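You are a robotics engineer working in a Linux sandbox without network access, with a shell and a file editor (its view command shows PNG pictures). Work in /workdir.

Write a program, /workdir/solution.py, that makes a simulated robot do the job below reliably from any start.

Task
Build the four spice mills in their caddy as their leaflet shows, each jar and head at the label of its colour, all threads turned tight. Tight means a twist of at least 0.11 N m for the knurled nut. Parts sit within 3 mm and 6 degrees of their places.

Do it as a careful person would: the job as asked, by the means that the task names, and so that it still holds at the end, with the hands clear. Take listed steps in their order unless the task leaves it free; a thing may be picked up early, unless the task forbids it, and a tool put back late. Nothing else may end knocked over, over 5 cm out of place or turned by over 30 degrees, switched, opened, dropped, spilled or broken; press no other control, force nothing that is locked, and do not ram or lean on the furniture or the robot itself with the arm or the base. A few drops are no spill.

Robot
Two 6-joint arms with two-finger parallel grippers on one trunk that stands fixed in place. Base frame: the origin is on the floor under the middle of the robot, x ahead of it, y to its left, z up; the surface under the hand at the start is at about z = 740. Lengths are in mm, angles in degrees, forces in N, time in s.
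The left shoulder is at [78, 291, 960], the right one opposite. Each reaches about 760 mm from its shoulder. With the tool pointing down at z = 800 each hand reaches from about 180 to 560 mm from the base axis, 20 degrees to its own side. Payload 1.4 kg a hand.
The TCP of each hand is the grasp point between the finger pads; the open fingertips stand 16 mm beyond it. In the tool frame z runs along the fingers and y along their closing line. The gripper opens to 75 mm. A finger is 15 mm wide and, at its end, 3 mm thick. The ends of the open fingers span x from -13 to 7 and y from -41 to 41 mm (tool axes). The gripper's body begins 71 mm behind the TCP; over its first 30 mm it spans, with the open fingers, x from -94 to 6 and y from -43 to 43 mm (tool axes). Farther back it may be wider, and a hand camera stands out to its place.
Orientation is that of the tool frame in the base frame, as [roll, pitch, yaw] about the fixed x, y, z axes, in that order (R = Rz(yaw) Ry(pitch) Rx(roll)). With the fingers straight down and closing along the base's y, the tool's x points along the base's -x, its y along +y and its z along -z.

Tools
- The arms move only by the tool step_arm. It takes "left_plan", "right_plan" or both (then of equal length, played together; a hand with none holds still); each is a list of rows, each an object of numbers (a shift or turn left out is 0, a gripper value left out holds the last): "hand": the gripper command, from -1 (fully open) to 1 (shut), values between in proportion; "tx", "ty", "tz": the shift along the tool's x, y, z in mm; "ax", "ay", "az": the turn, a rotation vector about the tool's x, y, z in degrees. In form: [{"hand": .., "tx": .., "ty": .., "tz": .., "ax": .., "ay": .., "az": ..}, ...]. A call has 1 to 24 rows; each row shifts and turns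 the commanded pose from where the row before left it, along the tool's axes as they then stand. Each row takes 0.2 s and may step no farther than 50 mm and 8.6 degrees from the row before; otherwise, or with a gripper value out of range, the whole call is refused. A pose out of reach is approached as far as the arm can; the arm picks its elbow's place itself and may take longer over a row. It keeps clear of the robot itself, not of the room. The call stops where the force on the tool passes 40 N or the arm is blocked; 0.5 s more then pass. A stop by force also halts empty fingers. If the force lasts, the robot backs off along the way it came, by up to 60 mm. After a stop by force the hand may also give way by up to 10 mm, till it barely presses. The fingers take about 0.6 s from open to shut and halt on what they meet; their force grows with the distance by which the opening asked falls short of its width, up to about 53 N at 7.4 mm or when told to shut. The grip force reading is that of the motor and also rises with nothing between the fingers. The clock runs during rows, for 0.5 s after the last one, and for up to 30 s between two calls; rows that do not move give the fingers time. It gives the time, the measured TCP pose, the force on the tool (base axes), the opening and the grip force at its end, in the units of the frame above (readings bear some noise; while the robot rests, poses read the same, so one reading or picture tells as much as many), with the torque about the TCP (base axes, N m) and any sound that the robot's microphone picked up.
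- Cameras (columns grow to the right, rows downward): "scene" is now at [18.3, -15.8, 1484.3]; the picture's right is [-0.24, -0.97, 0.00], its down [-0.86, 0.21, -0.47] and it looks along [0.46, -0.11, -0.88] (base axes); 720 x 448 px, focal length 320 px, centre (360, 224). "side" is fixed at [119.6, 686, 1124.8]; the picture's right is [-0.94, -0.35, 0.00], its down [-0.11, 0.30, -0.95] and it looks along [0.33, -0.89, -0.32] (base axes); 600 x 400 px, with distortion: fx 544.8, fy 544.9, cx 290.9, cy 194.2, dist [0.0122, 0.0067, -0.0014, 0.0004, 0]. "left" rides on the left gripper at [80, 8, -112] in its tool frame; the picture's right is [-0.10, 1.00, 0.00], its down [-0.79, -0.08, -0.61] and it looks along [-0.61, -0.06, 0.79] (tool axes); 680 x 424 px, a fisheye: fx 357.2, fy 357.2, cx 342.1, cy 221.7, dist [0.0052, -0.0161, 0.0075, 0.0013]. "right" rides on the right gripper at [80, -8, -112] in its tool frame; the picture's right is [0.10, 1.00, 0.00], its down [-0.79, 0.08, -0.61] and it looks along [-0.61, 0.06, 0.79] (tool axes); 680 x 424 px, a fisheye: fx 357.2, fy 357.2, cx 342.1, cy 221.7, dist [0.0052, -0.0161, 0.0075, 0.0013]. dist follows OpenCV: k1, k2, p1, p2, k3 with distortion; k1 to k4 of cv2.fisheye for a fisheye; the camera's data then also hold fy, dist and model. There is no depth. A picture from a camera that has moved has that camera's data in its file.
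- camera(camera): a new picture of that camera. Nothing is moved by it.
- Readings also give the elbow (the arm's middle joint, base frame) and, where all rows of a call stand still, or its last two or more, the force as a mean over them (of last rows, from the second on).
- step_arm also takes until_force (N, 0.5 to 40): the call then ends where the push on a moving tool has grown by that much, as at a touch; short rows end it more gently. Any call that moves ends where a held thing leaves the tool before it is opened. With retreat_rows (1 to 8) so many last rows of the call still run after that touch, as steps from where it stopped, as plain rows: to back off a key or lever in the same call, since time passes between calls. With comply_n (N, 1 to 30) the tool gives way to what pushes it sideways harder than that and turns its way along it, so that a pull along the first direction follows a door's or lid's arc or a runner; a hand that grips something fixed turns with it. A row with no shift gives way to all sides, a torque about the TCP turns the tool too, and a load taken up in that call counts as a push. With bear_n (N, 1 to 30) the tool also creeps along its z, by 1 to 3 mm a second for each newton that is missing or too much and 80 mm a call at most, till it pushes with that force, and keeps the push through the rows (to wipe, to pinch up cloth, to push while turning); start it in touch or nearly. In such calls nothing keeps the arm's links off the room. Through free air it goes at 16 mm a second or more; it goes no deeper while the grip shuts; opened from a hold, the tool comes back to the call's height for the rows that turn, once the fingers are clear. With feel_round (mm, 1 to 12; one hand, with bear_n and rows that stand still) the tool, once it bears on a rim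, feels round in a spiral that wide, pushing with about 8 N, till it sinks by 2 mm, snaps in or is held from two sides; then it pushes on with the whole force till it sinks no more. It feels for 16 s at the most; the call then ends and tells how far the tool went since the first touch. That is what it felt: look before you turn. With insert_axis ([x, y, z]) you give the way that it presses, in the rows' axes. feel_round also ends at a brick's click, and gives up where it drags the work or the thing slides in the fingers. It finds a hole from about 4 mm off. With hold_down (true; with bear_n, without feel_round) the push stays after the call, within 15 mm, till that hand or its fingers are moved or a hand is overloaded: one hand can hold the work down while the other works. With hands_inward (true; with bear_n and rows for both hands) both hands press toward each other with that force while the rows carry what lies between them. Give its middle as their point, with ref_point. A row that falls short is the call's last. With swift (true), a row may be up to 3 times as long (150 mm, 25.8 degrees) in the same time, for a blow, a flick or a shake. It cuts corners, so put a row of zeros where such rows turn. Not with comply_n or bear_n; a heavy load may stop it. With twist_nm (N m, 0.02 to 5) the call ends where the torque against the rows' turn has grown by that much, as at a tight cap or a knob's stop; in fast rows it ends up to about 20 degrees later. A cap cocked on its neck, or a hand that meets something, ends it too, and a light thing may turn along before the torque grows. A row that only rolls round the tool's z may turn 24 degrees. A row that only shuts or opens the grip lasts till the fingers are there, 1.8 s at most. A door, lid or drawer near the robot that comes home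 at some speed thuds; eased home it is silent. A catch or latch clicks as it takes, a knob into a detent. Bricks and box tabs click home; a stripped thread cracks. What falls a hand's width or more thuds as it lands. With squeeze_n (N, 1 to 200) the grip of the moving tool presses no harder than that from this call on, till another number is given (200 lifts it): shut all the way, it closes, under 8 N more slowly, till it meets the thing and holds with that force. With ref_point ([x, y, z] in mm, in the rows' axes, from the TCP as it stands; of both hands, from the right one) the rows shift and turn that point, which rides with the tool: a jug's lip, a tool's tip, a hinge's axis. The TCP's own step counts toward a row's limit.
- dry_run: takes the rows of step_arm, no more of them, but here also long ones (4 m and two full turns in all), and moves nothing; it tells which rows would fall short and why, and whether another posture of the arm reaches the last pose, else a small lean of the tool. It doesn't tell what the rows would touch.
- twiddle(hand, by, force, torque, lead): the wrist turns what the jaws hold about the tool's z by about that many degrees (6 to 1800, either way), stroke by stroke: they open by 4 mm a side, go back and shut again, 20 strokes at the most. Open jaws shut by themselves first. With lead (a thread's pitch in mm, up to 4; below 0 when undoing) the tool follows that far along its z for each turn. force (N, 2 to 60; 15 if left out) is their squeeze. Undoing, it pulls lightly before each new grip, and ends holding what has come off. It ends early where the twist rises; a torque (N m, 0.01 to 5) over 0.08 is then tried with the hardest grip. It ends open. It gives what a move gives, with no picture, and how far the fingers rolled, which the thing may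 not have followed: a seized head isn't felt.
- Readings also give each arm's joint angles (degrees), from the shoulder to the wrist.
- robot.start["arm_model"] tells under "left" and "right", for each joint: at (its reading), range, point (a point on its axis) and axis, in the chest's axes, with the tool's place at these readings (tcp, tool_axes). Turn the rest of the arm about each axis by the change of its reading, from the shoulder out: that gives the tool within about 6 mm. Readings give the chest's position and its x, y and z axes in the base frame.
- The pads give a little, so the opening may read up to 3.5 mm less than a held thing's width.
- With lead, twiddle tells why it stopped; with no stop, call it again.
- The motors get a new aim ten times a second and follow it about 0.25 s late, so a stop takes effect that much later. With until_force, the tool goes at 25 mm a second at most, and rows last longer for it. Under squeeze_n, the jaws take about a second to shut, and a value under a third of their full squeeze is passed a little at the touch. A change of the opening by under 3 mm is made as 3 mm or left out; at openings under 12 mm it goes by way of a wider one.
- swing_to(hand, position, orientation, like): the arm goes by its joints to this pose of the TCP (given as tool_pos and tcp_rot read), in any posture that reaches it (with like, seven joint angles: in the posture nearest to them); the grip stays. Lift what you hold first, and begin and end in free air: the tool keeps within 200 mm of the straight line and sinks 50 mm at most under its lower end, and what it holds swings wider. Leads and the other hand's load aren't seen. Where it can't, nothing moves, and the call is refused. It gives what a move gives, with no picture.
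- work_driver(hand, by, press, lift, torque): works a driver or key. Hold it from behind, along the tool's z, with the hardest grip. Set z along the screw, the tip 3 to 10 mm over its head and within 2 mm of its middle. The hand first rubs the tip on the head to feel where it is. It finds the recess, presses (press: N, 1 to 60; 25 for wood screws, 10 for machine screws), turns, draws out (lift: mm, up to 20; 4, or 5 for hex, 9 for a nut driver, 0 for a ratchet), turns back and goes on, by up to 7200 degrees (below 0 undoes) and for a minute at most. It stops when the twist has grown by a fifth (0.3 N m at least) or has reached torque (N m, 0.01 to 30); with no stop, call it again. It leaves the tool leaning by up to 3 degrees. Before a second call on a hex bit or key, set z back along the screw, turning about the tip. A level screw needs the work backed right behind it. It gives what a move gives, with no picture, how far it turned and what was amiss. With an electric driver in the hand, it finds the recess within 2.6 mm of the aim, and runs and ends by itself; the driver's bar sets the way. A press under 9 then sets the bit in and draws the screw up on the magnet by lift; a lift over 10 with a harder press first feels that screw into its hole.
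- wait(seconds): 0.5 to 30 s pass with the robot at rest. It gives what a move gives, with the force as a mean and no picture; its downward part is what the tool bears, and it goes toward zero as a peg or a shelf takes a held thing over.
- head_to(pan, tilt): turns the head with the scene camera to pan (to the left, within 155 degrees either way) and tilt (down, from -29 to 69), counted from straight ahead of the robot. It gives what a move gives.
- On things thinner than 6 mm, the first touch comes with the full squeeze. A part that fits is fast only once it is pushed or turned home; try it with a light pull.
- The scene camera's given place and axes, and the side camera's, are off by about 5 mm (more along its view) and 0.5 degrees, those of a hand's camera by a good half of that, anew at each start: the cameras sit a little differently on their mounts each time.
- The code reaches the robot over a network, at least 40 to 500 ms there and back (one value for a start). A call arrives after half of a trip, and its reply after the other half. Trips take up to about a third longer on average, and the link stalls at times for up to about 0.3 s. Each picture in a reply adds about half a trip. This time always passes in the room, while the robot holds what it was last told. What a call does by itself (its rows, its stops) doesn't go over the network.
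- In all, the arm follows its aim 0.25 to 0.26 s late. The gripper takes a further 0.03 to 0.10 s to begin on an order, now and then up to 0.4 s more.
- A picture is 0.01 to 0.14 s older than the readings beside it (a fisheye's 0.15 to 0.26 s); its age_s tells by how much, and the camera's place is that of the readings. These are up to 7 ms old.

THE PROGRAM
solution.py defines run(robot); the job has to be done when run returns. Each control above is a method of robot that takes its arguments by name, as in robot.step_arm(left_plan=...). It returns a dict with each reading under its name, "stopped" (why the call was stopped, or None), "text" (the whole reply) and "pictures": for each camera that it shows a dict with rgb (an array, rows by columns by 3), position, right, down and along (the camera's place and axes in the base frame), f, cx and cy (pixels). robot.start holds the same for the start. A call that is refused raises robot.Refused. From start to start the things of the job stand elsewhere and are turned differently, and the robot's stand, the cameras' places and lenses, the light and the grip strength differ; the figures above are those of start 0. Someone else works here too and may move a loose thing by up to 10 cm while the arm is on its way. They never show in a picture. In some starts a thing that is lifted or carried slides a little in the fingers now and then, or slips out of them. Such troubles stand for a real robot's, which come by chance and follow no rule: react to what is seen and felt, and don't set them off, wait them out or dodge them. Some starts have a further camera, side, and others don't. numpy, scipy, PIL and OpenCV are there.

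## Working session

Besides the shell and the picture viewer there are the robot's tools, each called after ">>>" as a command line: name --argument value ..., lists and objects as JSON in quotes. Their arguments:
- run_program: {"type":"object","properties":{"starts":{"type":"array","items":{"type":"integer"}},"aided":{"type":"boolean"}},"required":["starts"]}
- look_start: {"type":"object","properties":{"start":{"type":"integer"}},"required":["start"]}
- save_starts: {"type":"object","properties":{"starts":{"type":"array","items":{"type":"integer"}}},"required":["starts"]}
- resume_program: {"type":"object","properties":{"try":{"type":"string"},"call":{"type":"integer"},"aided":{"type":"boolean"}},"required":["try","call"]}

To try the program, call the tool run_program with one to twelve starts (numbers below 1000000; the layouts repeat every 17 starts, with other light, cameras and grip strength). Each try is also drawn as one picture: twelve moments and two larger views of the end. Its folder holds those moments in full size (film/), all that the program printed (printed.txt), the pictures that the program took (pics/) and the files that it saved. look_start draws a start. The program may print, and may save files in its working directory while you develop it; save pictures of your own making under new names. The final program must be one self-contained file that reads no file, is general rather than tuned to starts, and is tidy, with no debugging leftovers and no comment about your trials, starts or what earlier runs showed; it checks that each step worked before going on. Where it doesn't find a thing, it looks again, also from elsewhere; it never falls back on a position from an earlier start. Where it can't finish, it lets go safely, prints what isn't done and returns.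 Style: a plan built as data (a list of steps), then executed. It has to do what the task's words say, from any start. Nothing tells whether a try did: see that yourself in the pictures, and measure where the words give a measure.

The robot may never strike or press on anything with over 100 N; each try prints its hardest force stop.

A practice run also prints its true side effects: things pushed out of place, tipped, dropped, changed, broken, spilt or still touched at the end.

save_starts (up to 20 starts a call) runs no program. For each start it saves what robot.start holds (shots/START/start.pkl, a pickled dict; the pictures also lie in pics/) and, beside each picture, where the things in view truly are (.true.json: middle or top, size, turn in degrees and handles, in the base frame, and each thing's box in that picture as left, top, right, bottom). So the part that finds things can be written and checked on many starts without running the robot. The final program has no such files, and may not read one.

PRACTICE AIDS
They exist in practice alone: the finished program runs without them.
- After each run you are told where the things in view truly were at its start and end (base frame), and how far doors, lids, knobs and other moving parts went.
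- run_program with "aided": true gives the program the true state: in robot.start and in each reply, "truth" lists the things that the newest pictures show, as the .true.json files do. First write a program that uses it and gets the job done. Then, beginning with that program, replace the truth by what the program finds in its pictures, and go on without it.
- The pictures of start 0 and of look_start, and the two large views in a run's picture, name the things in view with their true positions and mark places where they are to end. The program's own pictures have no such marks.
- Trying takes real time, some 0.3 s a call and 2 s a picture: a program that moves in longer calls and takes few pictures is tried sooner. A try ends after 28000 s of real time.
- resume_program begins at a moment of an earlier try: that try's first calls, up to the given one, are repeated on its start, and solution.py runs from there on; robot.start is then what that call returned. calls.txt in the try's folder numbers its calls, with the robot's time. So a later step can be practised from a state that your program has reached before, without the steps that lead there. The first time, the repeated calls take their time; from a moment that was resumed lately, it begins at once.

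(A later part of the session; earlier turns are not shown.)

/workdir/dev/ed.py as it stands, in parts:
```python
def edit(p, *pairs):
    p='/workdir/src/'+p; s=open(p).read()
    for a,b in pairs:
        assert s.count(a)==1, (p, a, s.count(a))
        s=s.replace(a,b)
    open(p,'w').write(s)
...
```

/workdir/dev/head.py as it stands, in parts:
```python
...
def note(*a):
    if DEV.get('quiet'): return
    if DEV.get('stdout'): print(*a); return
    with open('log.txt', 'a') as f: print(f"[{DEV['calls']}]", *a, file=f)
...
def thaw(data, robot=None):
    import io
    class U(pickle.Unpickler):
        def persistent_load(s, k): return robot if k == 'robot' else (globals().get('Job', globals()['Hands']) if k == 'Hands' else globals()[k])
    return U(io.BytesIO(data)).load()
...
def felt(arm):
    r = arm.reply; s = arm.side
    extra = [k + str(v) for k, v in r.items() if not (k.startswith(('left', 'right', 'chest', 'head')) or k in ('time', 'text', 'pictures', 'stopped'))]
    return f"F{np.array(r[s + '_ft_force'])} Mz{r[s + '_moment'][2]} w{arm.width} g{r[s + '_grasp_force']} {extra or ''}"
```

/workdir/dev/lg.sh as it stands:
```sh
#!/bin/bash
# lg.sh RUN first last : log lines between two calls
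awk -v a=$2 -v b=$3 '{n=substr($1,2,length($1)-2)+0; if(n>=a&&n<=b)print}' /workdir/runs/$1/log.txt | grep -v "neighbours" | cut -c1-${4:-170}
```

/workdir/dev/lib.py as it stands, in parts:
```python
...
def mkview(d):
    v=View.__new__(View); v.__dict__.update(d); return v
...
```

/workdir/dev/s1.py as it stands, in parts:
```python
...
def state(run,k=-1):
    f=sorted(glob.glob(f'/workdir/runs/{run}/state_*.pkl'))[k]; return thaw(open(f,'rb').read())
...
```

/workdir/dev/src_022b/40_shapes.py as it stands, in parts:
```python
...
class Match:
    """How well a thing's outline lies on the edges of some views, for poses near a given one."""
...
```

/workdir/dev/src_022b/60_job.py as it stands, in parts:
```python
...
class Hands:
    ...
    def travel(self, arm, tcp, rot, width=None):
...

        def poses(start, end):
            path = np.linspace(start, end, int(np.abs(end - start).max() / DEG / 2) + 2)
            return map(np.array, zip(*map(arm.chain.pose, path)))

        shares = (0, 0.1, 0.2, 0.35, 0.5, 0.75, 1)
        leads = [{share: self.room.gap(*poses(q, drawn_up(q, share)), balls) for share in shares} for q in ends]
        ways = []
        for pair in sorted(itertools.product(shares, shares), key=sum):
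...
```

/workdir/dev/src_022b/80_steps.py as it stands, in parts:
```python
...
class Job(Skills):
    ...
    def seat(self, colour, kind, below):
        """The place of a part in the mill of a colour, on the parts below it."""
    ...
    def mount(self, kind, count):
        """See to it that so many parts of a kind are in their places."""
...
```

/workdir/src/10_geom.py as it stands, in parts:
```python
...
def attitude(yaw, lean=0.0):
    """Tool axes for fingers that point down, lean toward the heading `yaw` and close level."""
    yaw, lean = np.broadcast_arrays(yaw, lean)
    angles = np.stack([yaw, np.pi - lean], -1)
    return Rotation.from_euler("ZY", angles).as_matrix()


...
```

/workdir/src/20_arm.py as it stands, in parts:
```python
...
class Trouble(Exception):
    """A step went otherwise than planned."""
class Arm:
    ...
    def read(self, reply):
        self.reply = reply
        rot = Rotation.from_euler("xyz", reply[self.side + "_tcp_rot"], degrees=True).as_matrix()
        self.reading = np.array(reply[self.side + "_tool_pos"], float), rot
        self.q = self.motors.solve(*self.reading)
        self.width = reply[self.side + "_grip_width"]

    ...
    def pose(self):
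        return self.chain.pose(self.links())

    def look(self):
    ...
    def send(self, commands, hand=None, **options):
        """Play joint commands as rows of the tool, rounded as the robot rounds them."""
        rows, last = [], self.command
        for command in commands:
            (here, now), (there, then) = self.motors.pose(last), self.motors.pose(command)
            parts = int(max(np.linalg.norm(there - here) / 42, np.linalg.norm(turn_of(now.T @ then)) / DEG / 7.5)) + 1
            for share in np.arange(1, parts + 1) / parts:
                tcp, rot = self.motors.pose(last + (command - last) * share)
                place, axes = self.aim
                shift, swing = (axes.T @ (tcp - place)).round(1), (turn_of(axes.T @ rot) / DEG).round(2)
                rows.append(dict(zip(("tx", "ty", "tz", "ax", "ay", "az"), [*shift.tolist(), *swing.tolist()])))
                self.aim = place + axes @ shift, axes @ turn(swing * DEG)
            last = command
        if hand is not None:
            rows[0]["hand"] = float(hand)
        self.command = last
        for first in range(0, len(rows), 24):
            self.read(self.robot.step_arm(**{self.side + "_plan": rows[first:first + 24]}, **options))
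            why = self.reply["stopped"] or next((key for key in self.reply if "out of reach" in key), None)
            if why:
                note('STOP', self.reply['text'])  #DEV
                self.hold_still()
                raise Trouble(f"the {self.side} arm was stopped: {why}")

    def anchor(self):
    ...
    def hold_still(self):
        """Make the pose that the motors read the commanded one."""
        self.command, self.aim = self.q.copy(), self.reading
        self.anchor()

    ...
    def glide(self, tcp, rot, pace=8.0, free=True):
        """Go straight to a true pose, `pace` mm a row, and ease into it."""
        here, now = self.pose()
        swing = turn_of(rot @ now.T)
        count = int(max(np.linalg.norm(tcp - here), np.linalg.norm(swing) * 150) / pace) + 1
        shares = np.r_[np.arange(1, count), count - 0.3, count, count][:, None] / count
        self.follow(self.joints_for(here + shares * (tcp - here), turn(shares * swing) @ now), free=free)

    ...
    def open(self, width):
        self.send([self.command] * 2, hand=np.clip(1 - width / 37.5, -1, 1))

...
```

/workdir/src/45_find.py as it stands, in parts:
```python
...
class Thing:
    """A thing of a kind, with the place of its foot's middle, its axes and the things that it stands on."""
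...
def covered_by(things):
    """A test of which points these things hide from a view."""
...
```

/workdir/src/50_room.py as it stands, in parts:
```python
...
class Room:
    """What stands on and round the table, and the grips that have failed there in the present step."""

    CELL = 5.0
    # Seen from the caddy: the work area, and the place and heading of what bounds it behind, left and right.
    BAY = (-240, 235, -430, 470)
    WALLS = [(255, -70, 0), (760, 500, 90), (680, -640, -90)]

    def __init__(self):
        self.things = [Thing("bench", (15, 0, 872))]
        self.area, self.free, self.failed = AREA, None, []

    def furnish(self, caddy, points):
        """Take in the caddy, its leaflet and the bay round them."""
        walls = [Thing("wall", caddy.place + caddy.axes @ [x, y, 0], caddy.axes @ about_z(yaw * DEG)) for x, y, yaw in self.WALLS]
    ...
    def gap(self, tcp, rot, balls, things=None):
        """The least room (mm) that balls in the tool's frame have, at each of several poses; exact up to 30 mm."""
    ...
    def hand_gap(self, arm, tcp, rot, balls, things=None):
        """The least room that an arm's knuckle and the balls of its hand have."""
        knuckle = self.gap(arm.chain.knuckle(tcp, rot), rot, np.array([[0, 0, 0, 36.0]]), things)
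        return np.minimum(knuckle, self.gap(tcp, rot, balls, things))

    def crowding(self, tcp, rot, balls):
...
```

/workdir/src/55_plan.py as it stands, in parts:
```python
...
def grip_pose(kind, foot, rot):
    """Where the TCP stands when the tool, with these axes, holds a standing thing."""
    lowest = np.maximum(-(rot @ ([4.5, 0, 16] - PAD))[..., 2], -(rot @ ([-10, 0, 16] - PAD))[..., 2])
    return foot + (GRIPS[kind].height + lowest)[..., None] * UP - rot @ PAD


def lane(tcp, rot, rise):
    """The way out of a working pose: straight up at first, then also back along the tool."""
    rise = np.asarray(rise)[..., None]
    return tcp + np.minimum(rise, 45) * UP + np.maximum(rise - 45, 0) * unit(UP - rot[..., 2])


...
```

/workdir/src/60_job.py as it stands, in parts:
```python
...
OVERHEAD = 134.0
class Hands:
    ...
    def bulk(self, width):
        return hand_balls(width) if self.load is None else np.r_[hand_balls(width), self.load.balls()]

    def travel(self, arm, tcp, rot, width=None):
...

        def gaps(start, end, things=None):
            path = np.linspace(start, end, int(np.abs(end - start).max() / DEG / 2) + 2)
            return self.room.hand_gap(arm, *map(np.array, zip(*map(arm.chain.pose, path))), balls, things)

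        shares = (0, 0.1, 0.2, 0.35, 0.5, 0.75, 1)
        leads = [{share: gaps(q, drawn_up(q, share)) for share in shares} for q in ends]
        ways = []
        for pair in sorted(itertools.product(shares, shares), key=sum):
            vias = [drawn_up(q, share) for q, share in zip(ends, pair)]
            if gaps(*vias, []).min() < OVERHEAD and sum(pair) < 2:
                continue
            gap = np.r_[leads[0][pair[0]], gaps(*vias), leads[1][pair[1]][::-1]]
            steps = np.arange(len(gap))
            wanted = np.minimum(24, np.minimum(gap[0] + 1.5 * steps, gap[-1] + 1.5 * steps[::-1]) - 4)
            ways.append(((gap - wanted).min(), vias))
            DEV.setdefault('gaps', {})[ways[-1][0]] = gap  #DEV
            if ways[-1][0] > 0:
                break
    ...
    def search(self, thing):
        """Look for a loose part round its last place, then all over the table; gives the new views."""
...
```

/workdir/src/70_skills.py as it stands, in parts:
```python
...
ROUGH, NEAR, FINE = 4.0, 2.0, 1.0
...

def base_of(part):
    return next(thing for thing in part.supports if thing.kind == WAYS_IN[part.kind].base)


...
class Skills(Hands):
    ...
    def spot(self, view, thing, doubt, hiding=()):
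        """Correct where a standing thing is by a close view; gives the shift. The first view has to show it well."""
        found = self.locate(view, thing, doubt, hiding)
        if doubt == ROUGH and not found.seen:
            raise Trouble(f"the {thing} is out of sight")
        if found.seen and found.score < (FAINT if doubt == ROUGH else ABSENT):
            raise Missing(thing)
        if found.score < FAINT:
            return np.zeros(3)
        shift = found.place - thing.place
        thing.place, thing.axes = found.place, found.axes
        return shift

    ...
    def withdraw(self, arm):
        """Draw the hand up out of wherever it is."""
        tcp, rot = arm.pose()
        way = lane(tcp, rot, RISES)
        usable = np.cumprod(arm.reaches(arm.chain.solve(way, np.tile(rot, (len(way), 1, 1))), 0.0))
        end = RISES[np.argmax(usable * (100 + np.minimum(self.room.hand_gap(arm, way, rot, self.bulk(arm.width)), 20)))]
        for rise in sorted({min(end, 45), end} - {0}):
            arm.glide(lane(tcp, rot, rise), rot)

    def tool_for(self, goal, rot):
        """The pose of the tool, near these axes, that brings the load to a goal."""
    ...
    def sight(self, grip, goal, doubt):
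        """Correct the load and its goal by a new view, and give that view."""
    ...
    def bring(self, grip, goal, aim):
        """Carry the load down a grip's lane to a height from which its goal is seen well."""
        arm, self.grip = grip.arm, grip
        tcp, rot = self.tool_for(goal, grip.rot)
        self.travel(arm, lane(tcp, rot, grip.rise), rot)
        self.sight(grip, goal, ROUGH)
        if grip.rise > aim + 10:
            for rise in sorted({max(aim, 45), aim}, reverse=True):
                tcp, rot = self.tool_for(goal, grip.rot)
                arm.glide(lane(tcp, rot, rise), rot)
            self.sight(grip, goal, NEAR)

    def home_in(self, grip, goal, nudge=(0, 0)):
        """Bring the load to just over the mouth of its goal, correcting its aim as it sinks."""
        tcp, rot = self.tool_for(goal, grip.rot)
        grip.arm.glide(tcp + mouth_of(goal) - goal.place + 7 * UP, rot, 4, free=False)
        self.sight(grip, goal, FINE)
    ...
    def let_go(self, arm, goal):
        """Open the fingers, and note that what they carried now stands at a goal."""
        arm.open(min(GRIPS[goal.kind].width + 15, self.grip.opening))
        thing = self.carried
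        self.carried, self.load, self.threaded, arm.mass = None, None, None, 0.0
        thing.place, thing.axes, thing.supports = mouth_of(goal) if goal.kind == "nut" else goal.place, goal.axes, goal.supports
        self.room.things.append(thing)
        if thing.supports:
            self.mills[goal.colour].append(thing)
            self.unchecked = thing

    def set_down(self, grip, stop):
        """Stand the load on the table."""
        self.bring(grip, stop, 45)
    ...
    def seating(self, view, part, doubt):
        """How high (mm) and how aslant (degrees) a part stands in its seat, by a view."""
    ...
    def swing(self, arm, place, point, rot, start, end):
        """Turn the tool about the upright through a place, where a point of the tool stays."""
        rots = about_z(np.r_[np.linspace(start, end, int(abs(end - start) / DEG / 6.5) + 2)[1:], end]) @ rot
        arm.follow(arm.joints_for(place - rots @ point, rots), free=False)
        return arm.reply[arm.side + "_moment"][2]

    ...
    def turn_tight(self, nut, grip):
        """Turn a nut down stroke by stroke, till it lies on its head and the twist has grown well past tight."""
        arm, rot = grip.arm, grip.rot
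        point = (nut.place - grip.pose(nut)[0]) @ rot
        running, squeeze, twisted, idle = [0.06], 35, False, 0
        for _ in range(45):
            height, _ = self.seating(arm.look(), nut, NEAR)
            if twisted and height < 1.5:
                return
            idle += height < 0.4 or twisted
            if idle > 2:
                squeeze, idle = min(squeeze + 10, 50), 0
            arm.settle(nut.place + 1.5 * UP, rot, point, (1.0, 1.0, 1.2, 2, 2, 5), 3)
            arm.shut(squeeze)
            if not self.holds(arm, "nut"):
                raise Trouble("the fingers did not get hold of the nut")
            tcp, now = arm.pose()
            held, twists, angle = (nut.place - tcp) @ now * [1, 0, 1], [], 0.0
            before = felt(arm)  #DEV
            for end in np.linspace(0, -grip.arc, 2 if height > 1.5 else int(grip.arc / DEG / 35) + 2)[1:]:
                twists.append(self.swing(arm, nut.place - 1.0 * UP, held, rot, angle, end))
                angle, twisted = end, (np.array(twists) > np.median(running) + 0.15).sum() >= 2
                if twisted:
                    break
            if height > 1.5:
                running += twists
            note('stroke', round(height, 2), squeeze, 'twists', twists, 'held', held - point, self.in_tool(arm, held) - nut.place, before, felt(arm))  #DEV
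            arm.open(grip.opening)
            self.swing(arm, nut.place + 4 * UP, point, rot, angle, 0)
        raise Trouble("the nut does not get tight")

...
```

```bash
cd /workdir && python -c "
import cv2,numpy as np
a=cv2.imread('runs/027_start41/slip_right.png')[::-1,::-1]; b=cv2.resize(cv2.imread('runs/027_start41/slip_scene.png'),(680,424))
cv2.imwrite('v/a.png',np.hstack([a,b]))"; for r in 022_start19 022_start20 022_start21 022_start23; do grep -B6 "TROUBLE.*\(left the tool\|slipped\)" runs/$r/log.txt | grep "^\[" | cut -c1-130 | tail -3; done; for r in 022_start19 022_start20 022_start21 022_start23 024_start21; do grep "^\[" runs/$r/log.txt | grep -B3 "TROUBLE.*\(left the tool\|slipped\)" | grep "shut\|lifted\|stroke" | cut -c1-100; done
```

```text
[1180] TROUBLE the right arm was stopped: stopped in row 24 (right hand): the held thing left the tool; the commanded pose is now 
[259] TROUBLE the left arm was stopped: stopped in row 8 (left hand): the held thing left the tool; the commanded pose is now the 
[620] TROUBLE the right arm was stopped: stopped in row 12 (right hand): the held thing left the tool; the commanded pose is now t
[865] TROUBLE the right arm was stopped: stopped in row 16 (right hand): the held thing left the tool; the commanded pose is now t
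[203] TROUBLE the left arm was stopped: stopped in row 9 (left hand): the held thing left the tool; the commanded pose is now the 
[257] shut F[ 1.7 -1.2  0.4] Mz0.03 w45.0 g27.1 
[201] shut F[-0.4  0.4  3.1] Mz0.01 w44.8 g27.7 
```

View /workdir/v/a.png

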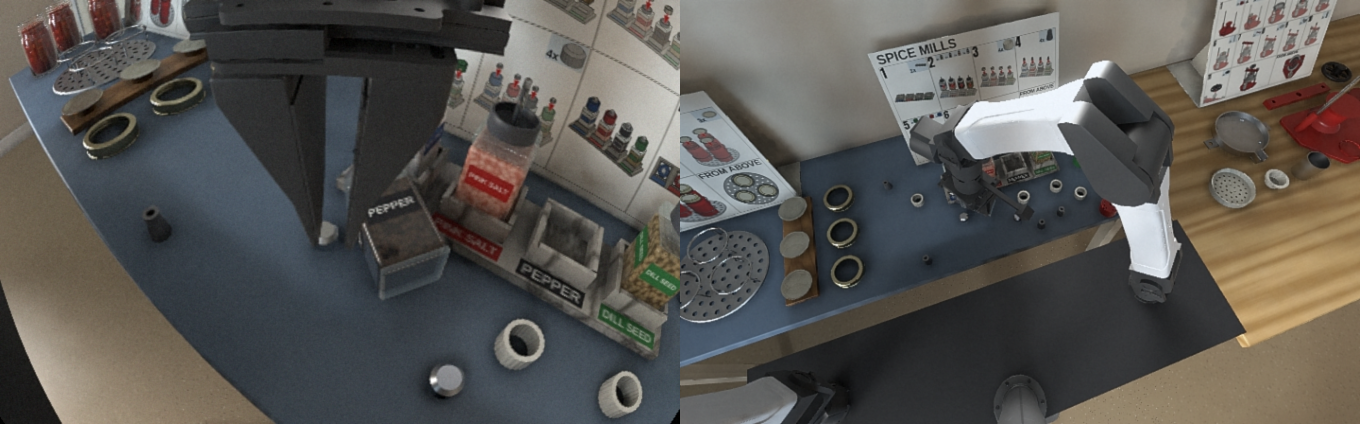

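```bash
cd /workdir && for a in 022_start19:1180 022_start20:259 022_start21:620 022_start21:865 022_start23:203 025_start32:626 025_start32:1228 025_start36:118 025_start36:210 025_start36:916 025_start41:90 025_start43:581; do r=${a%:*}; c=${a#*:}; echo "== $a"; dev/lg.sh $r $((c-22)) $c 200 | grep "CARRY\|CLEAR\|TIGHTEN" | tail -1 | cut -c1-90;  dev/lg.sh $r $((c+1)) $((c+45)) 200 | grep "CARRY\|CLEAR\|candidate\|TROUBLE\|TIGHTEN" | head -3 | cut -c1-90; done; grep -h "sound\|heard" runs/02[25]*/log.txt | sort | uniq -c | head
```

```text
== 022_start19:1180
[1194] candidate nut [ 249.75 -411.    740.  ] 0.41 3
[1197] candidate nut [ 375.5  -164.25  740.  ] 0.38 5
[1199] candidate nut [ 348.75 -233.75  740.  ] 0.31 6
== 022_start20:259
[247] CARRY black jar [540. 160. 740.] to black left lean 10 [(0, 65.0, 0.0), (-60, 65.0, 
[270] candidate jar [536.75 161.5  740.  ] 0.91 5
[270] CARRY black jar [536.75 161.5  740.  ] to black left lean 10 [(-92, 65.0, 0.7), (-60
[292] CARRY black jar [430.  40. 740.] to black right lean 20 [(30, 65.0, 0.2), (0, 65.0, 
== 022_start21:620
[634] candidate head [275.    76.75 740.  ] 1.25 5
[634] CARRY blue head [275.    76.75 740.  ] to blue left lean 10 [(-45, 65.0, 0.0), (-30,
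[660] CARRY nut [ 240.   -165.25  740.  ] to black right lean 0 [(60, 45.0, 1.5), (98, 45.
== 022_start21:865
[880] candidate nut [575.25 209.75 740.  ] 0.36 2
[882] candidate nut [253.25  -4.5  740.  ] 0.32 4
[884] candidate nut [301.   73.5 740. ] 0.29 6
== 022_start23:203
[192] CARRY black jar [530.25 255.75 740.  ] to black left lean 35 [(25, 65.0, 1.3), (0, 6
[214] candidate jar [516.75 256.   740.  ] 0.86 5
[214] CARRY black jar [516.75 256.   740.  ] to black left lean 35 [(-69, 65.0, 2.1), (0, 
[220] TROUBLE the black jar is not where it was
== 025_start32:626
[615] CARRY nut [ 492.25 -438.    740.  ] to green right lean 20 [(-15, 45.0, 1.7), (53, 4
[637] candidate nut [ 487.   -447.25  740.  ] 1.04 5
[637] CARRY nut [ 487.   -447.25  740.  ] to green right lean 20 [(-45, 45.0, 1.8), (53, 4
[669] TIGHTEN right lean 20 53 arc 113 2.6
== 025_start32:1228
[1219] CARRY nut [ 355.75 -470.5   740.  ] to blue right lean 35 [(-30, 45.0, 5.3), (52, 4
[1241] candidate nut [ 359.   -472.25  740.  ] 1.12 5
[1241] CARRY nut [ 359.   -472.25  740.  ] to blue right lean 35 [(-68, 45.0, 5.5), (52, 4
== 025_start36:118
[104] CARRY green jar [298.25  70.25 740.  ] to green right lean 10 [(92, 65.0, 0.2), (-1,
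[129] candidate jar [302.25  67.5  740.  ] 0.98 5
[129] CARRY blue jar [366.  226.5 740. ] to blue left lean 10 [(14, 65.0, 0.1), (-1, 65.0,
[161] CARRY green jar [302.25  67.5  740.  ] to green right lean 10 [(95, 65.0, 0.2), (-1,
== 025_start36:210
[196] CARRY red jar [407.25 146.75 740.  ] to red right lean 25 [(66, 65.0, 0.4), (-1, 65.
[225] candidate jar [404.75 145.25 740.  ] 1.09 5
[225] CARRY red jar [404.75 145.25 740.  ] to red left lean 25 [(-26, 65.0, 0.4), (-1, 65.
== 025_start36:916
[905] CARRY nut [365.    -2.25 740.  ] to blue left lean 15 [(-45, 45.0, 1.5), (15, 45.0, 
[929] candidate nut [356.5 -10.  740. ] 1.21 5
[929] CARRY nut [356.5 -10.  740. ] to red right lean 15 [(45, 45.0, 1.5), (98, 45.0, 1.6)
== 025_start41:90
[81] CLEAR nut [ 525.75 -276.75  740.  ] 5.6 1.9 [364.5   -4.25 740.  ]
[105] candidate nut [ 525.75 -274.75  740.  ] 0.96 5
[105] CLEAR cone [ 529.25 -142.5   740.  ] 7.1 1.1 [284.5  105.75 740.  ]
[123] CLEAR nut [ 525.75 -274.75  740.  ] 6.9 2.9 [364.5   -4.25 740.  ]
== 025_start43:581
[573] CARRY black head [ 340.25 -515.75  740.  ] to black right lean 10 [(-60, 45.0, 0.1),
[594] candidate head [ 356.75 -512.25  740.  ] 1.65 5
[594] CARRY black head [ 356.75 -512.25  740.  ] to black right lean 10 [(-90, 45.0, 0.4),
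[616] CARRY blue head [ 555.5  -544.25  740.  ] to blue right lean 20 [(-38, 45.0, 0.2), (
```

```bash
cd /workdir && cat > solution.py <<'E'
def run(robot):
    def show(r): print(r['time'], r['right_tool_pos'], r['right_tcp_rot'], r['right_grip_width'], [l for l in r['text'].split('\n') if 'reach' in l or 'command' in l])
    show(robot.start)
    show(robot.step_arm(right_plan=[{}, {}]))
    show(robot.step_arm(right_plan=[{'hand': -0.7}, {}]))
    show(robot.step_arm(right_plan=[{'tz': -1}, {}]))
    show(robot.step_arm(right_plan=[{'tz': -10}] * 4 + [{}]))
    show(robot.step_arm(right_plan=[{}, {}]))
E
```

```text
(no output)
```

>>> resume_program --try "025_start31" --call 279

```text
start 31: the program ran to its end; ended at 570 s after 5 calls; force stops 0; side effects: none; picture: runs/028_start31/film.png
truly, at the start (base frame, mm): sea salt mill jar middle [320.0, 226.0, 800.0], turned -96.0 degrees; grinding ring middle [505.0, 207.0, 748.0], turned 92.0 degrees; grinding cone middle [280.0, 126.0, 753.0], turned -161.0 degrees; blue mill head middle [516.0, -405.0, 755.0], turned -70.0 degrees; pink salt mill jar middle [440.0, 166.0, 800.0], turned -14.0 degrees; grinding ring middle [295.0, 19.0, 748.0], turned 4.0 degrees; grinding cone middle [433.0, 228.0, 753.0], turned 175.0 degrees; red mill head middle [348.0, -222.0, 755.0], turned 12.0 degrees; pepper mill jar middle [632.0, 222.0, 800.0], turned -57.0 degrees; grinding ring middle [319.0, -38.0, 748.0], turned -80.0 degrees; grinding cone middle [523.0, -312.0, 753.0], turned 99.0 degrees; black mill head middle [363.0, -393.0, 755.0], turned 2.0 degrees; dill seed mill jar middle [351.0, 151.0, 800.0], turned -79.0 degrees; grinding ring middle [340.0, -138.0, 748.0],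 turned -99.0 degrees; grinding cone middle [541.0, -243.0, 753.0], turned -30.0 degrees; green mill head middle [435.0, -289.0, 755.0], turned -75.0 degrees
truly, at the end (base frame, mm): sea salt mill jar middle [474.0, 40.0, 812.0], turned -90.0 degrees; grinding ring middle [505.0, 207.0, 748.0], turned 92.0 degrees; grinding cone middle [280.0, 126.0, 753.0], turned -161.0 degrees; blue mill head middle [516.0, -405.0, 755.0], turned -70.0 degrees; pink salt mill jar middle [474.0, -37.0, 812.0], turned 0.0 degrees; grinding ring middle [295.0, 19.0, 748.0], turned 4.0 degrees; grinding cone middle [433.0, 228.0, 753.0], turned 175.0 degrees; red mill head middle [348.0, -222.0, 755.0], turned 12.0 degrees; pepper mill jar middle [475.0, -115.0, 812.0], turned -90.0 degrees; grinding ring middle [319.0, -38.0, 748.0], turned -80.0 degrees; grinding cone middle [523.0, -312.0, 753.0], turned 99.0 degrees; black mill head middle [363.0, -393.0, 755.0], turned 2.0 degrees; dill seed mill jar middle [475.0, -194.0, 812.0], turned -179.0 degrees; grinding ring middle [340.0, -138.0, 748.0], turned -99.0 degrees; grinding cone middle [541.0, -243.0, 753.0], turned -30.0 degrees; green mill head middle [435.0, -289.0, 755.0], turned -75.0 degrees
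564.2 [475.3, -118.2, 821.0] [-179.3, 13.8, -179.1] 59.7 ["right hand out of reach, approached as far as the arm can: row 1 (row 1: the arm can't take that pose from this posture; short by 0.0 mm and 4.0 degrees)"]
565.2 [475.4, -118.2, 821.0] [-179.3, 13.8, -179.1] 59.7 []
566.2 [475.4, -118.2, 821.0] [-179.3, 13.8, -179.1] 63.7 []
567.2 [487.9, -113.5, 844.4] [-179.8, 15.0, -179.3] 63.7 []
568.8 [473.5, -117.5, 861.8] [-178.6, 12.2, -178.8] 63.7 []
569.8 [473.1, -117.6, 862.1] [-178.6, 12.1, -178.8] 63.7 []
```

```bash
cd /workdir && cat > solution.py <<'E'
def run(robot):
    def show(r): print(r['time'], r['right_tool_pos'], r['right_tcp_rot'], r['right_joint angles'], r['right_grip_width'], [l for l in r['text'].split('\n') if 'reach' in l or 'command' in l]); return r
    r = show(robot.start)
    show(robot.swing_to(hand='right', position=r['right_tool_pos'], orientation=r['right_tcp_rot'], like=r['right_joint angles']))
    show(robot.step_arm(right_plan=[{'tz': -1}, {}]))
    show(robot.step_arm(right_plan=[{'tz': -1}, {}]))
    show(robot.step_arm(right_plan=[{'tz': -10}] * 4 + [{}]))
    show(robot.step_arm(right_plan=[{'hand': -0.8}, {}]))
    show(robot.step_arm(right_plan=[{'tz': -1}, {}]))
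    show(robot.step_arm(right_plan=[{'tz': -1}, {}]))
E
```

```text
(no output)
```

>>> resume_program --try "025_start31" --call 279

```text
start 31: the program ran to its end; ended at 572 s after 7 calls; force stops 0; side effects: none; picture: runs/029_start31/film.png
truly, at the start (base frame, mm): sea salt mill jar middle [320.0, 226.0, 800.0], turned -96.0 degrees; grinding ring middle [505.0, 207.0, 748.0], turned 92.0 degrees; grinding cone middle [280.0, 126.0, 753.0], turned -161.0 degrees; blue mill head middle [516.0, -405.0, 755.0], turned -70.0 degrees; pink salt mill jar middle [440.0, 166.0, 800.0], turned -14.0 degrees; grinding ring middle [295.0, 19.0, 748.0], turned 4.0 degrees; grinding cone middle [433.0, 228.0, 753.0], turned 175.0 degrees; red mill head middle [348.0, -222.0, 755.0], turned 12.0 degrees; pepper mill jar middle [632.0, 222.0, 800.0], turned -57.0 degrees; grinding ring middle [319.0, -38.0, 748.0], turned -80.0 degrees; grinding cone middle [523.0, -312.0, 753.0], turned 99.0 degrees; black mill head middle [363.0, -393.0, 755.0], turned 2.0 degrees; dill seed mill jar middle [351.0, 151.0, 800.0], turned -79.0 degrees; grinding ring middle [340.0, -138.0, 748.0], turned -99.0 degrees; grinding cone middle [541.0, -243.0, 753.0], turned -30.0 degrees; green mill head middle [435.0, -289.0, 755.0], turned -75.0 degrees
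truly, at the end (base frame, mm): sea salt mill jar middle [474.0, 40.0, 812.0], turned -90.0 degrees; grinding ring middle [505.0, 207.0, 748.0], turned 92.0 degrees; grinding cone middle [280.0, 126.0, 753.0], turned -161.0 degrees; blue mill head middle [516.0, -405.0, 755.0], turned -70.0 degrees; pink salt mill jar middle [474.0, -37.0, 812.0], turned 0.0 degrees; grinding ring middle [295.0, 19.0, 748.0], turned 4.0 degrees; grinding cone middle [433.0, 228.0, 753.0], turned 175.0 degrees; red mill head middle [348.0, -222.0, 755.0], turned 12.0 degrees; pepper mill jar middle [475.0, -115.0, 812.0], turned -90.0 degrees; grinding ring middle [319.0, -38.0, 748.0], turned -80.0 degrees; grinding cone middle [523.0, -312.0, 753.0], turned 99.0 degrees; black mill head middle [363.0, -393.0, 755.0], turned 2.0 degrees; dill seed mill jar middle [475.0, -194.0, 812.0], turned -179.0 degrees; grinding ring middle [340.0, -138.0, 748.0], turned -99.0 degrees; grinding cone middle [541.0, -243.0, 753.0], turned -30.0 degrees; green mill head middle [435.0, -289.0, 755.0], turned -75.0 degrees
564.2 [475.3, -118.2, 821.0] [-179.3, 13.8, -179.1] [23.7, 44.1, 0.0, 79.2, 44.2, 95.9, 22.3] 59.7 ["right hand out of reach, approached as far as the arm can: row 1 (row 1: the arm can't take that pose from this posture; short by 0.0 mm and 4.0 degrees)"]
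565.0 [475.2, -118.0, 821.0] [-179.3, 13.8, -179.1] [23.7, 44.0, 0.0, 79.3, 44.2, 95.9, 22.3] 59.7 []
566.0 [475.1, -117.7, 821.0] [-179.3, 13.8, -179.1] [23.8, 44.0, 0.0, 79.3, 44.2, 95.9, 22.3] 59.7 []
567.0 [475.3, -117.4, 821.2] [-179.3, 13.8, -179.0] [23.8, 44.0, 0.0, 79.3, 44.2, 95.9, 22.3] 59.7 []
568.6 [462.8, -121.9, 841.6] [-178.6, 12.2, -178.8] [23.9, 41.2, 0.0, 79.3, 48.8, 95.9, 22.3] 59.7 []
569.8 [462.0, -122.0, 841.9] [-178.6, 12.0, -178.7] [23.9, 41.2, 0.0, 79.2, 49.0, 95.9, 22.3] 67.7 []
570.8 [461.5, -122.3, 842.1] [-178.5, 11.9, -178.7] [23.9, 41.2, 0.0, 79.2, 49.2, 95.9, 22.3] 67.7 []
571.8 [461.7, -122.1, 842.6] [-178.6, 11.9, -178.7] [23.9, 41.1, 0.0, 79.1, 49.3, 95.9, 22.3] 67.7 []
```

```bash
cd /workdir/dev && cat > tw.py <<'E'
import re,glob,sys,numpy as np
R=sys.argv[1]
lo=[];ends=[]
for f in sorted(glob.glob(f'/workdir/runs/{R}_start*/log.txt')):
    seqs=[]
    for l in open(f):
        if 'TIGHTEN' in l: seqs.append([])
        m=re.search(r'stroke (\S+) (\d+) twists (\[.*?\])',l)
        if m: seqs[-1].append((float(m.group(1)),int(m.group(2)),eval(m.group(3))))
    out=[]
    for s in seqs:
        if not s: continue
        for h,q,t in s:
            if h>0.9: lo+=t
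        out.append(f"{len(s)}:{s[-1][0]:+.1f}{s[-1][2][-2:]}")
    print(f.split('/')[-2],' '.join(out))
lo=np.array(lo); print(len(lo),np.percentile(lo,[1,50,90,99,100]))
E
python tw.py 025; grep -h "side eff\|leant" ../runs/025*/printed.txt | sort | uniq -c | head -5; python - <<'E'
from s1 import *
f=glob.glob('/workdir/runs/025_start41/snaps/0266*spot*.pkl')[0]
d,th=thaw(open(f,'rb').read()); v=mkview(d); j=state('025_start41',-6); a=j.arms['left']; held=th[1]
load=Thing('jar',(held.place-v.tcp)@v.tool,v.tool.T@held.axes)
for colour in COLOURS:
  goal=j.seat(colour,'jar',[])
  for lean in (25,35,45,55):
    out=[]
    for rise in (85,65,45,32,23):
        rot=attitude(0,lean*DEG); tcp=lane(grip_pose('jar',goal.place,rot),rot,rise)
        w=mkview(d); w.tcp,w.tool=tcp,rot; w.place=tcp+rot@a.mount[0]; w.axes=rot@a.mount[1]
        jar=Thing('jar',goal.place+tcp-grip_pose('jar',goal.place,rot),goal.axes)
        others=[j.seat(c,'jar',[]) for c in COLOURS if c!=colour]
        out.append(Match(OUTLINES['caddy'],[w],j.caddy.place,j.caddy.axes,covered_by(others+[jar])).count)
    print(colour,lean,out)
E
```

```text
025_start27 17:+0.1[0.3, 0.44] 19:+0.1[0.11, 0.24] 1:+0.1[0.24, 0.28] 32:-0.2[0.31, 0.34] 25:-0.1[0.14, 0.33] 1:-0.3[0.31, 0.3]
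025_start28 11:+0.5[0.04, 0.03] 1:+0.0[0.24, 0.32] 15:+0.0[0.34, 0.23] 25:-0.2[0.12, 0.39] 1:-0.2[0.25, 0.26] 26:-0.4[0.4, 0.34]
025_start29 11:-0.4[0.39, 0.44] 11:-0.2[0.4, 0.26] 11:-0.3[0.28, 0.27] 10:+0.0[0.26, 0.24]
025_start31 
025_start32 17:-0.5[0.32, 0.24] 18:-0.3[0.26, 0.25] 24:-0.7[0.36, 0.38] 12:+2.7[0.04] 35:-0.6[0.22, 0.11] 1:-0.5[0.27, 0.28]
025_start33 13:-0.7[0.33, 0.22] 17:-0.1[0.31, 0.31] 17:-0.3[0.33, 0.23]
025_start36 11:-0.1[0.15, 0.33] 10:-0.0[0.24, 0.26] 14:-0.2[0.38, 0.37] 14:+0.0[0.25, 0.24]
025_start38 10:+0.2[0.25, 0.31] 11:+0.0[0.11, 0.2] 12:+0.1[0.17, 0.28] 10:+0.5[0.26, 0.23]
025_start39 11:-0.3[0.26, 0.31] 11:+0.2[0.22, 0.23] 11:+0.3[0.26, 0.31] 11:+0.4[0.19, 0.31]
025_start40 11:-0.3[0.32, 0.27] 13:+0.2[0.28, 0.28] 11:-0.2[0.28, 0.28] 15:-0.1[0.16, 0.23]
025_start41 
025_start43 10:-0.8[0.25, 0.36] 11:-0.3[0.23, 0.32] 11:-0.4[0.35, 0.45] 10:-0.1[0.26, 0.23]
638 [0.     0.05   0.08   0.1063 0.13  ]
blue 25 [113, 106, 101, 106, 107]
blue 35 [81, 81, 82, 84, 93]
blue 45 [58, 61, 61, 71, 72]
blue 55 [31, 39, 51, 61, 65]
red 25 [98, 95, 98, 114, 120]
red 35 [60, 72, 85, 92, 105]
red 45 [43, 56, 67, 84, 86]
red 55 [0, 39, 55, 74, 80]
black 25 [80, 80, 89, 110, 122]
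black 35 [42, 56, 67, 83, 101]
black 45 [0, 35, 51, 75, 81]
black 55 [0, 0, 44, 66, 76]
green 25 [79, 76, 78, 91, 100]
green 35 [39, 49, 53, 64, 74]
green 45 [0, 0, 36, 52, 53]
green 55 [0, 0, 0, 42, 49]
```

```bash
cd /workdir && cp -r src dev/src_025 && cd dev && cat ed.py && python - <<'E'
from ed import *
edit('20_arm.py',
('''        rows, last = [], self.command
        for command in commands:''','''        rows, last, moving = [], self.command, np.any(np.array(commands) != self.command)
        for command in commands:'''),
('''            why = self.reply["stopped"] or next((key for key in self.reply if "out of reach" in key), None)
            if why:
                note('STOP', self.reply['text'])  #DEV
                self.hold_still()
                raise Trouble(f"the {self.side} arm was stopped: {why}")
''','''            stopped, short = self.reply["stopped"], "out of reach" in self.reply["text"]
            if stopped or short:
                note('STOP', self.reply['text'])  #DEV
                self.hold_still()
            if stopped or (short and moving):
                raise Trouble(f"the {self.side} arm was stopped: {stopped or 'a pose is out of reach'}")
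'''))
edit('50_room.py',
('WALLS = [(255, -70, 0)','WALLS = [(213, -70, 0)'),
('BAY = (-240, 235,','BAY = (-240, 205,'),
('''        """The least room that an arm's knuckle and the balls of its hand have."""
        knuckle = self.gap(arm.chain.knuckle(tcp, rot), rot, np.array([[0, 0, 0, 36.0]]), things)
        return np.minimum(knuckle, self.gap(tcp, rot, balls, things))
''','''        """The least room that an arm's knuckle and the balls of its hand have, and its camera from its own shoulder."""
        knuckle = self.gap(arm.chain.knuckle(tcp, rot), rot, np.array([[0, 0, 0, 36.0]]), things)
        shoulder = np.linalg.norm(tcp + rot @ arm.mount[0] - arm.chain.points[1] - arm.chain.shift, axis=-1) - 95
        return np.min([knuckle, shoulder, self.gap(tcp, rot, balls, things)], 0)
'''))
edit('60_job.py',
('''        def gaps(start, end, things=None):
            path = np.linspace(start, end, int(np.abs(end - start).max() / DEG / 2) + 2)
            return self.room.hand_gap(arm, *map(np.array, zip(*map(arm.chain.pose, path))), balls, things)
''','''        def poses(start, end):
            path = np.linspace(start, end, int(np.abs(end - start).max() / DEG / 2) + 2)
            return map(np.array, zip(*map(arm.chain.pose, path)))

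        def gaps(start, end):
            return self.room.hand_gap(arm, *poses(start, end), balls)
'''),
('if gaps(*vias, []).min() < OVERHEAD','if self.room.gap(*poses(*vias), balls, []).min() < OVERHEAD'))
edit('70_skills.py',
('''def base_of(part):''','''class Unseen(Trouble):
    """A thing lies outside the picture, or behind something."""


def base_of(part):'''),
('raise Trouble(f"the {thing} is out of sight")','raise Unseen(f"the {thing} is out of sight")'),
('''        self.sight(grip, goal, ROUGH)
        if grip.rise > aim + 10:
            for rise in sorted({max(aim, 45), aim}, reverse=True):
                tcp, rot = self.tool_for(goal, grip.rot)
                arm.glide(lane(tcp, rot, rise), rot)
            self.sight(grip, goal, NEAR)
''','''        try:
            self.sight(grip, goal, ROUGH)
            doubt = NEAR
        except Unseen:
            doubt = ROUGH
        if grip.rise > aim + 10 or doubt == ROUGH:
            for rise in sorted({max(aim, 45), aim}, reverse=True):
                tcp, rot = self.tool_for(goal, grip.rot)
                arm.glide(lane(tcp, rot, rise), rot)
            self.sight(grip, goal, doubt)
'''),
('''        arm.open(min(GRIPS[goal.kind].width + 15, self.grip.opening))
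        thing = self.carried
''','''        thing = self.carried
'''),
('''            self.unchecked = thing

''','''            self.unchecked = thing
        arm.open(min(GRIPS[goal.kind].width + 15, self.grip.opening))

'''),
('''        end = RISES[np.argmax(usable * (100 + np.minimum(self.room.hand_gap(arm, way, rot, self.bulk(arm.width)), 20)))]
''','''        gaps = self.room.hand_gap(arm, way, rot, self.bulk(arm.width))
        end = RISES[np.argmax(usable * (100 + np.minimum(gaps, 20) + np.minimum(RISES, 45) / 5))]
'''),
('''        running, squeeze, twisted, idle = [0.06], 35, False, 0
        for _ in range(45):
            height, _ = self.seating(arm.look(), nut, NEAR)
            if twisted and height < 1.5:
                return
            idle += height < 0.4 or twisted
''','''        running, hard, squeeze, idle = [0.06], [False], 35, 0
        for _ in range(45):
            height, _ = self.seating(arm.look(), nut, NEAR)
            if sum(hard[-3:]) >= 2 and height < 1.5:
                return
            idle += height < 0.4
'''),
('''            held, twists, angle = (nut.place - tcp) @ now * [1, 0, 1], [], 0.0
            before = felt(arm)  #DEV
            for end in np.linspace(0, -grip.arc, 2 if height > 1.5 else int(grip.arc / DEG / 35) + 2)[1:]:
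                twists.append(self.swing(arm, nut.place - 1.0 * UP, held, rot, angle, end))
                angle, twisted = end, (np.array(twists) > np.median(running) + 0.15).sum() >= 2
                if twisted:
                    break
            if height > 1.5:
                running += twists
''','''            held, angle = (nut.place - tcp) @ now * [1, 0, 1], 0.0
            before, twists = felt(arm), []  #DEV
            while angle > 10 * DEG - grip.arc:
                end = max(angle - (np.pi if height > 1.5 else 15 * DEG if any(hard[-2:]) else 30 * DEG), -grip.arc)
                twist, angle = self.swing(arm, nut.place - 1.0 * UP, held, rot, angle, end), end
                twists.append(twist)  #DEV
                hard.append(height <= 1.5 and twist > np.median(running) + 0.15)
                if height > 1.5:
                    running.append(twist)
                if sum(hard[-3:]) >= 2:
                    break
'''))
E
cat p2.py; python - <<'E'
from s1 import *
j=state('025_start38'); a=j.arms['left']
print(a.chain.tilt@a.chain.points[1]+a.chain.shift-a.chain.points[1], a.chain.shift)
for q in ([-0.6,-20.7,143.2,37.5,89.7,-1.5],[-2.2,-33,142.4,42.6,83.4,-10.5],[5.8,-30.5,148.5,33,101.8,19.9]):
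    t,r=a.chain.pose(np.radians(q)+a.offsets); print(np.linalg.norm(t+r@a.mount[0]-(a.chain.tilt@a.chain.points[1]+a.chain.shift)))
E
```

```text
def edit(p, *pairs):
    p='/workdir/src/'+p; s=open(p).read()
    for a,b in pairs:
        assert s.count(a)==1, (p, a, s.count(a))
        s=s.replace(a,b)
    open(p,'w').write(s)
def between(p, a, b, new):
    p='/workdir/src/'+p; s=open(p).read()
    assert s.count(a)==1, (a, s.count(a)); i=s.index(a); k=s.index(b,i+1) if b else len(s)
    open(p,'w').write(s[:i]+new+s[k:])
from s2 import *
import lib
def fresh(run):
    j=upgrade(state(run,1 if run[:3]!='011' else -1),run); j.mills={c:[] for c in COLOURS}; j.tight=[]; j.lost=[]
    def take(t,g): j.carried=t; j.room.things.remove(t); out.append(f"{t.kind[0]}{g.arm.side[0].upper()}{g.lean/DEG:.0f}:{g.cost:.0f}")
    def let_go(g,goal):
        t=j.carried; t.place,t.axes,t.supports=goal.place,goal.axes,goal.supports; j.room.things.append(t); out[-1]+=f"/{g.cost:.0f}"+('' if goal.supports else '*')
        if t.supports: j.mills[goal.colour].append(t)
    j.take=take; j.let_go=lambda *a:0; j.set_down=j.insert=j.start_thread=let_go
    j.seating=lambda *a:(0,0); j.leave=j.travel=j.park=lambda *a:0; j.turn_tight=lambda n,g: out.append(f"T{g.lean/DEG:.0f}/{g.arc/DEG:.0f}")
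    for a in j.arms.values(): a.glide=a.look=lambda *a:0
    return j
lib.note=lambda *a:0
out=[]
for n in sys.argv[1:]:
    out=[]; j=fresh(n if 'start' in n else ('011_start' if int(n)<17 else '022_start')+n); t0=time.time()
    try:
        for s in PLAN[1:]: getattr(j,s[0])(*s[1:])
    except Trouble as e: out.append(f'FAIL {e}')
    print(n,f'{time.time()-t0:.0f}s',*out,flush=True)
[-4.35 -0.23  1.09] [ 5.75  0.78 -0.01]
72.2825466090902
68.94024278794161
77.7263768748186
```

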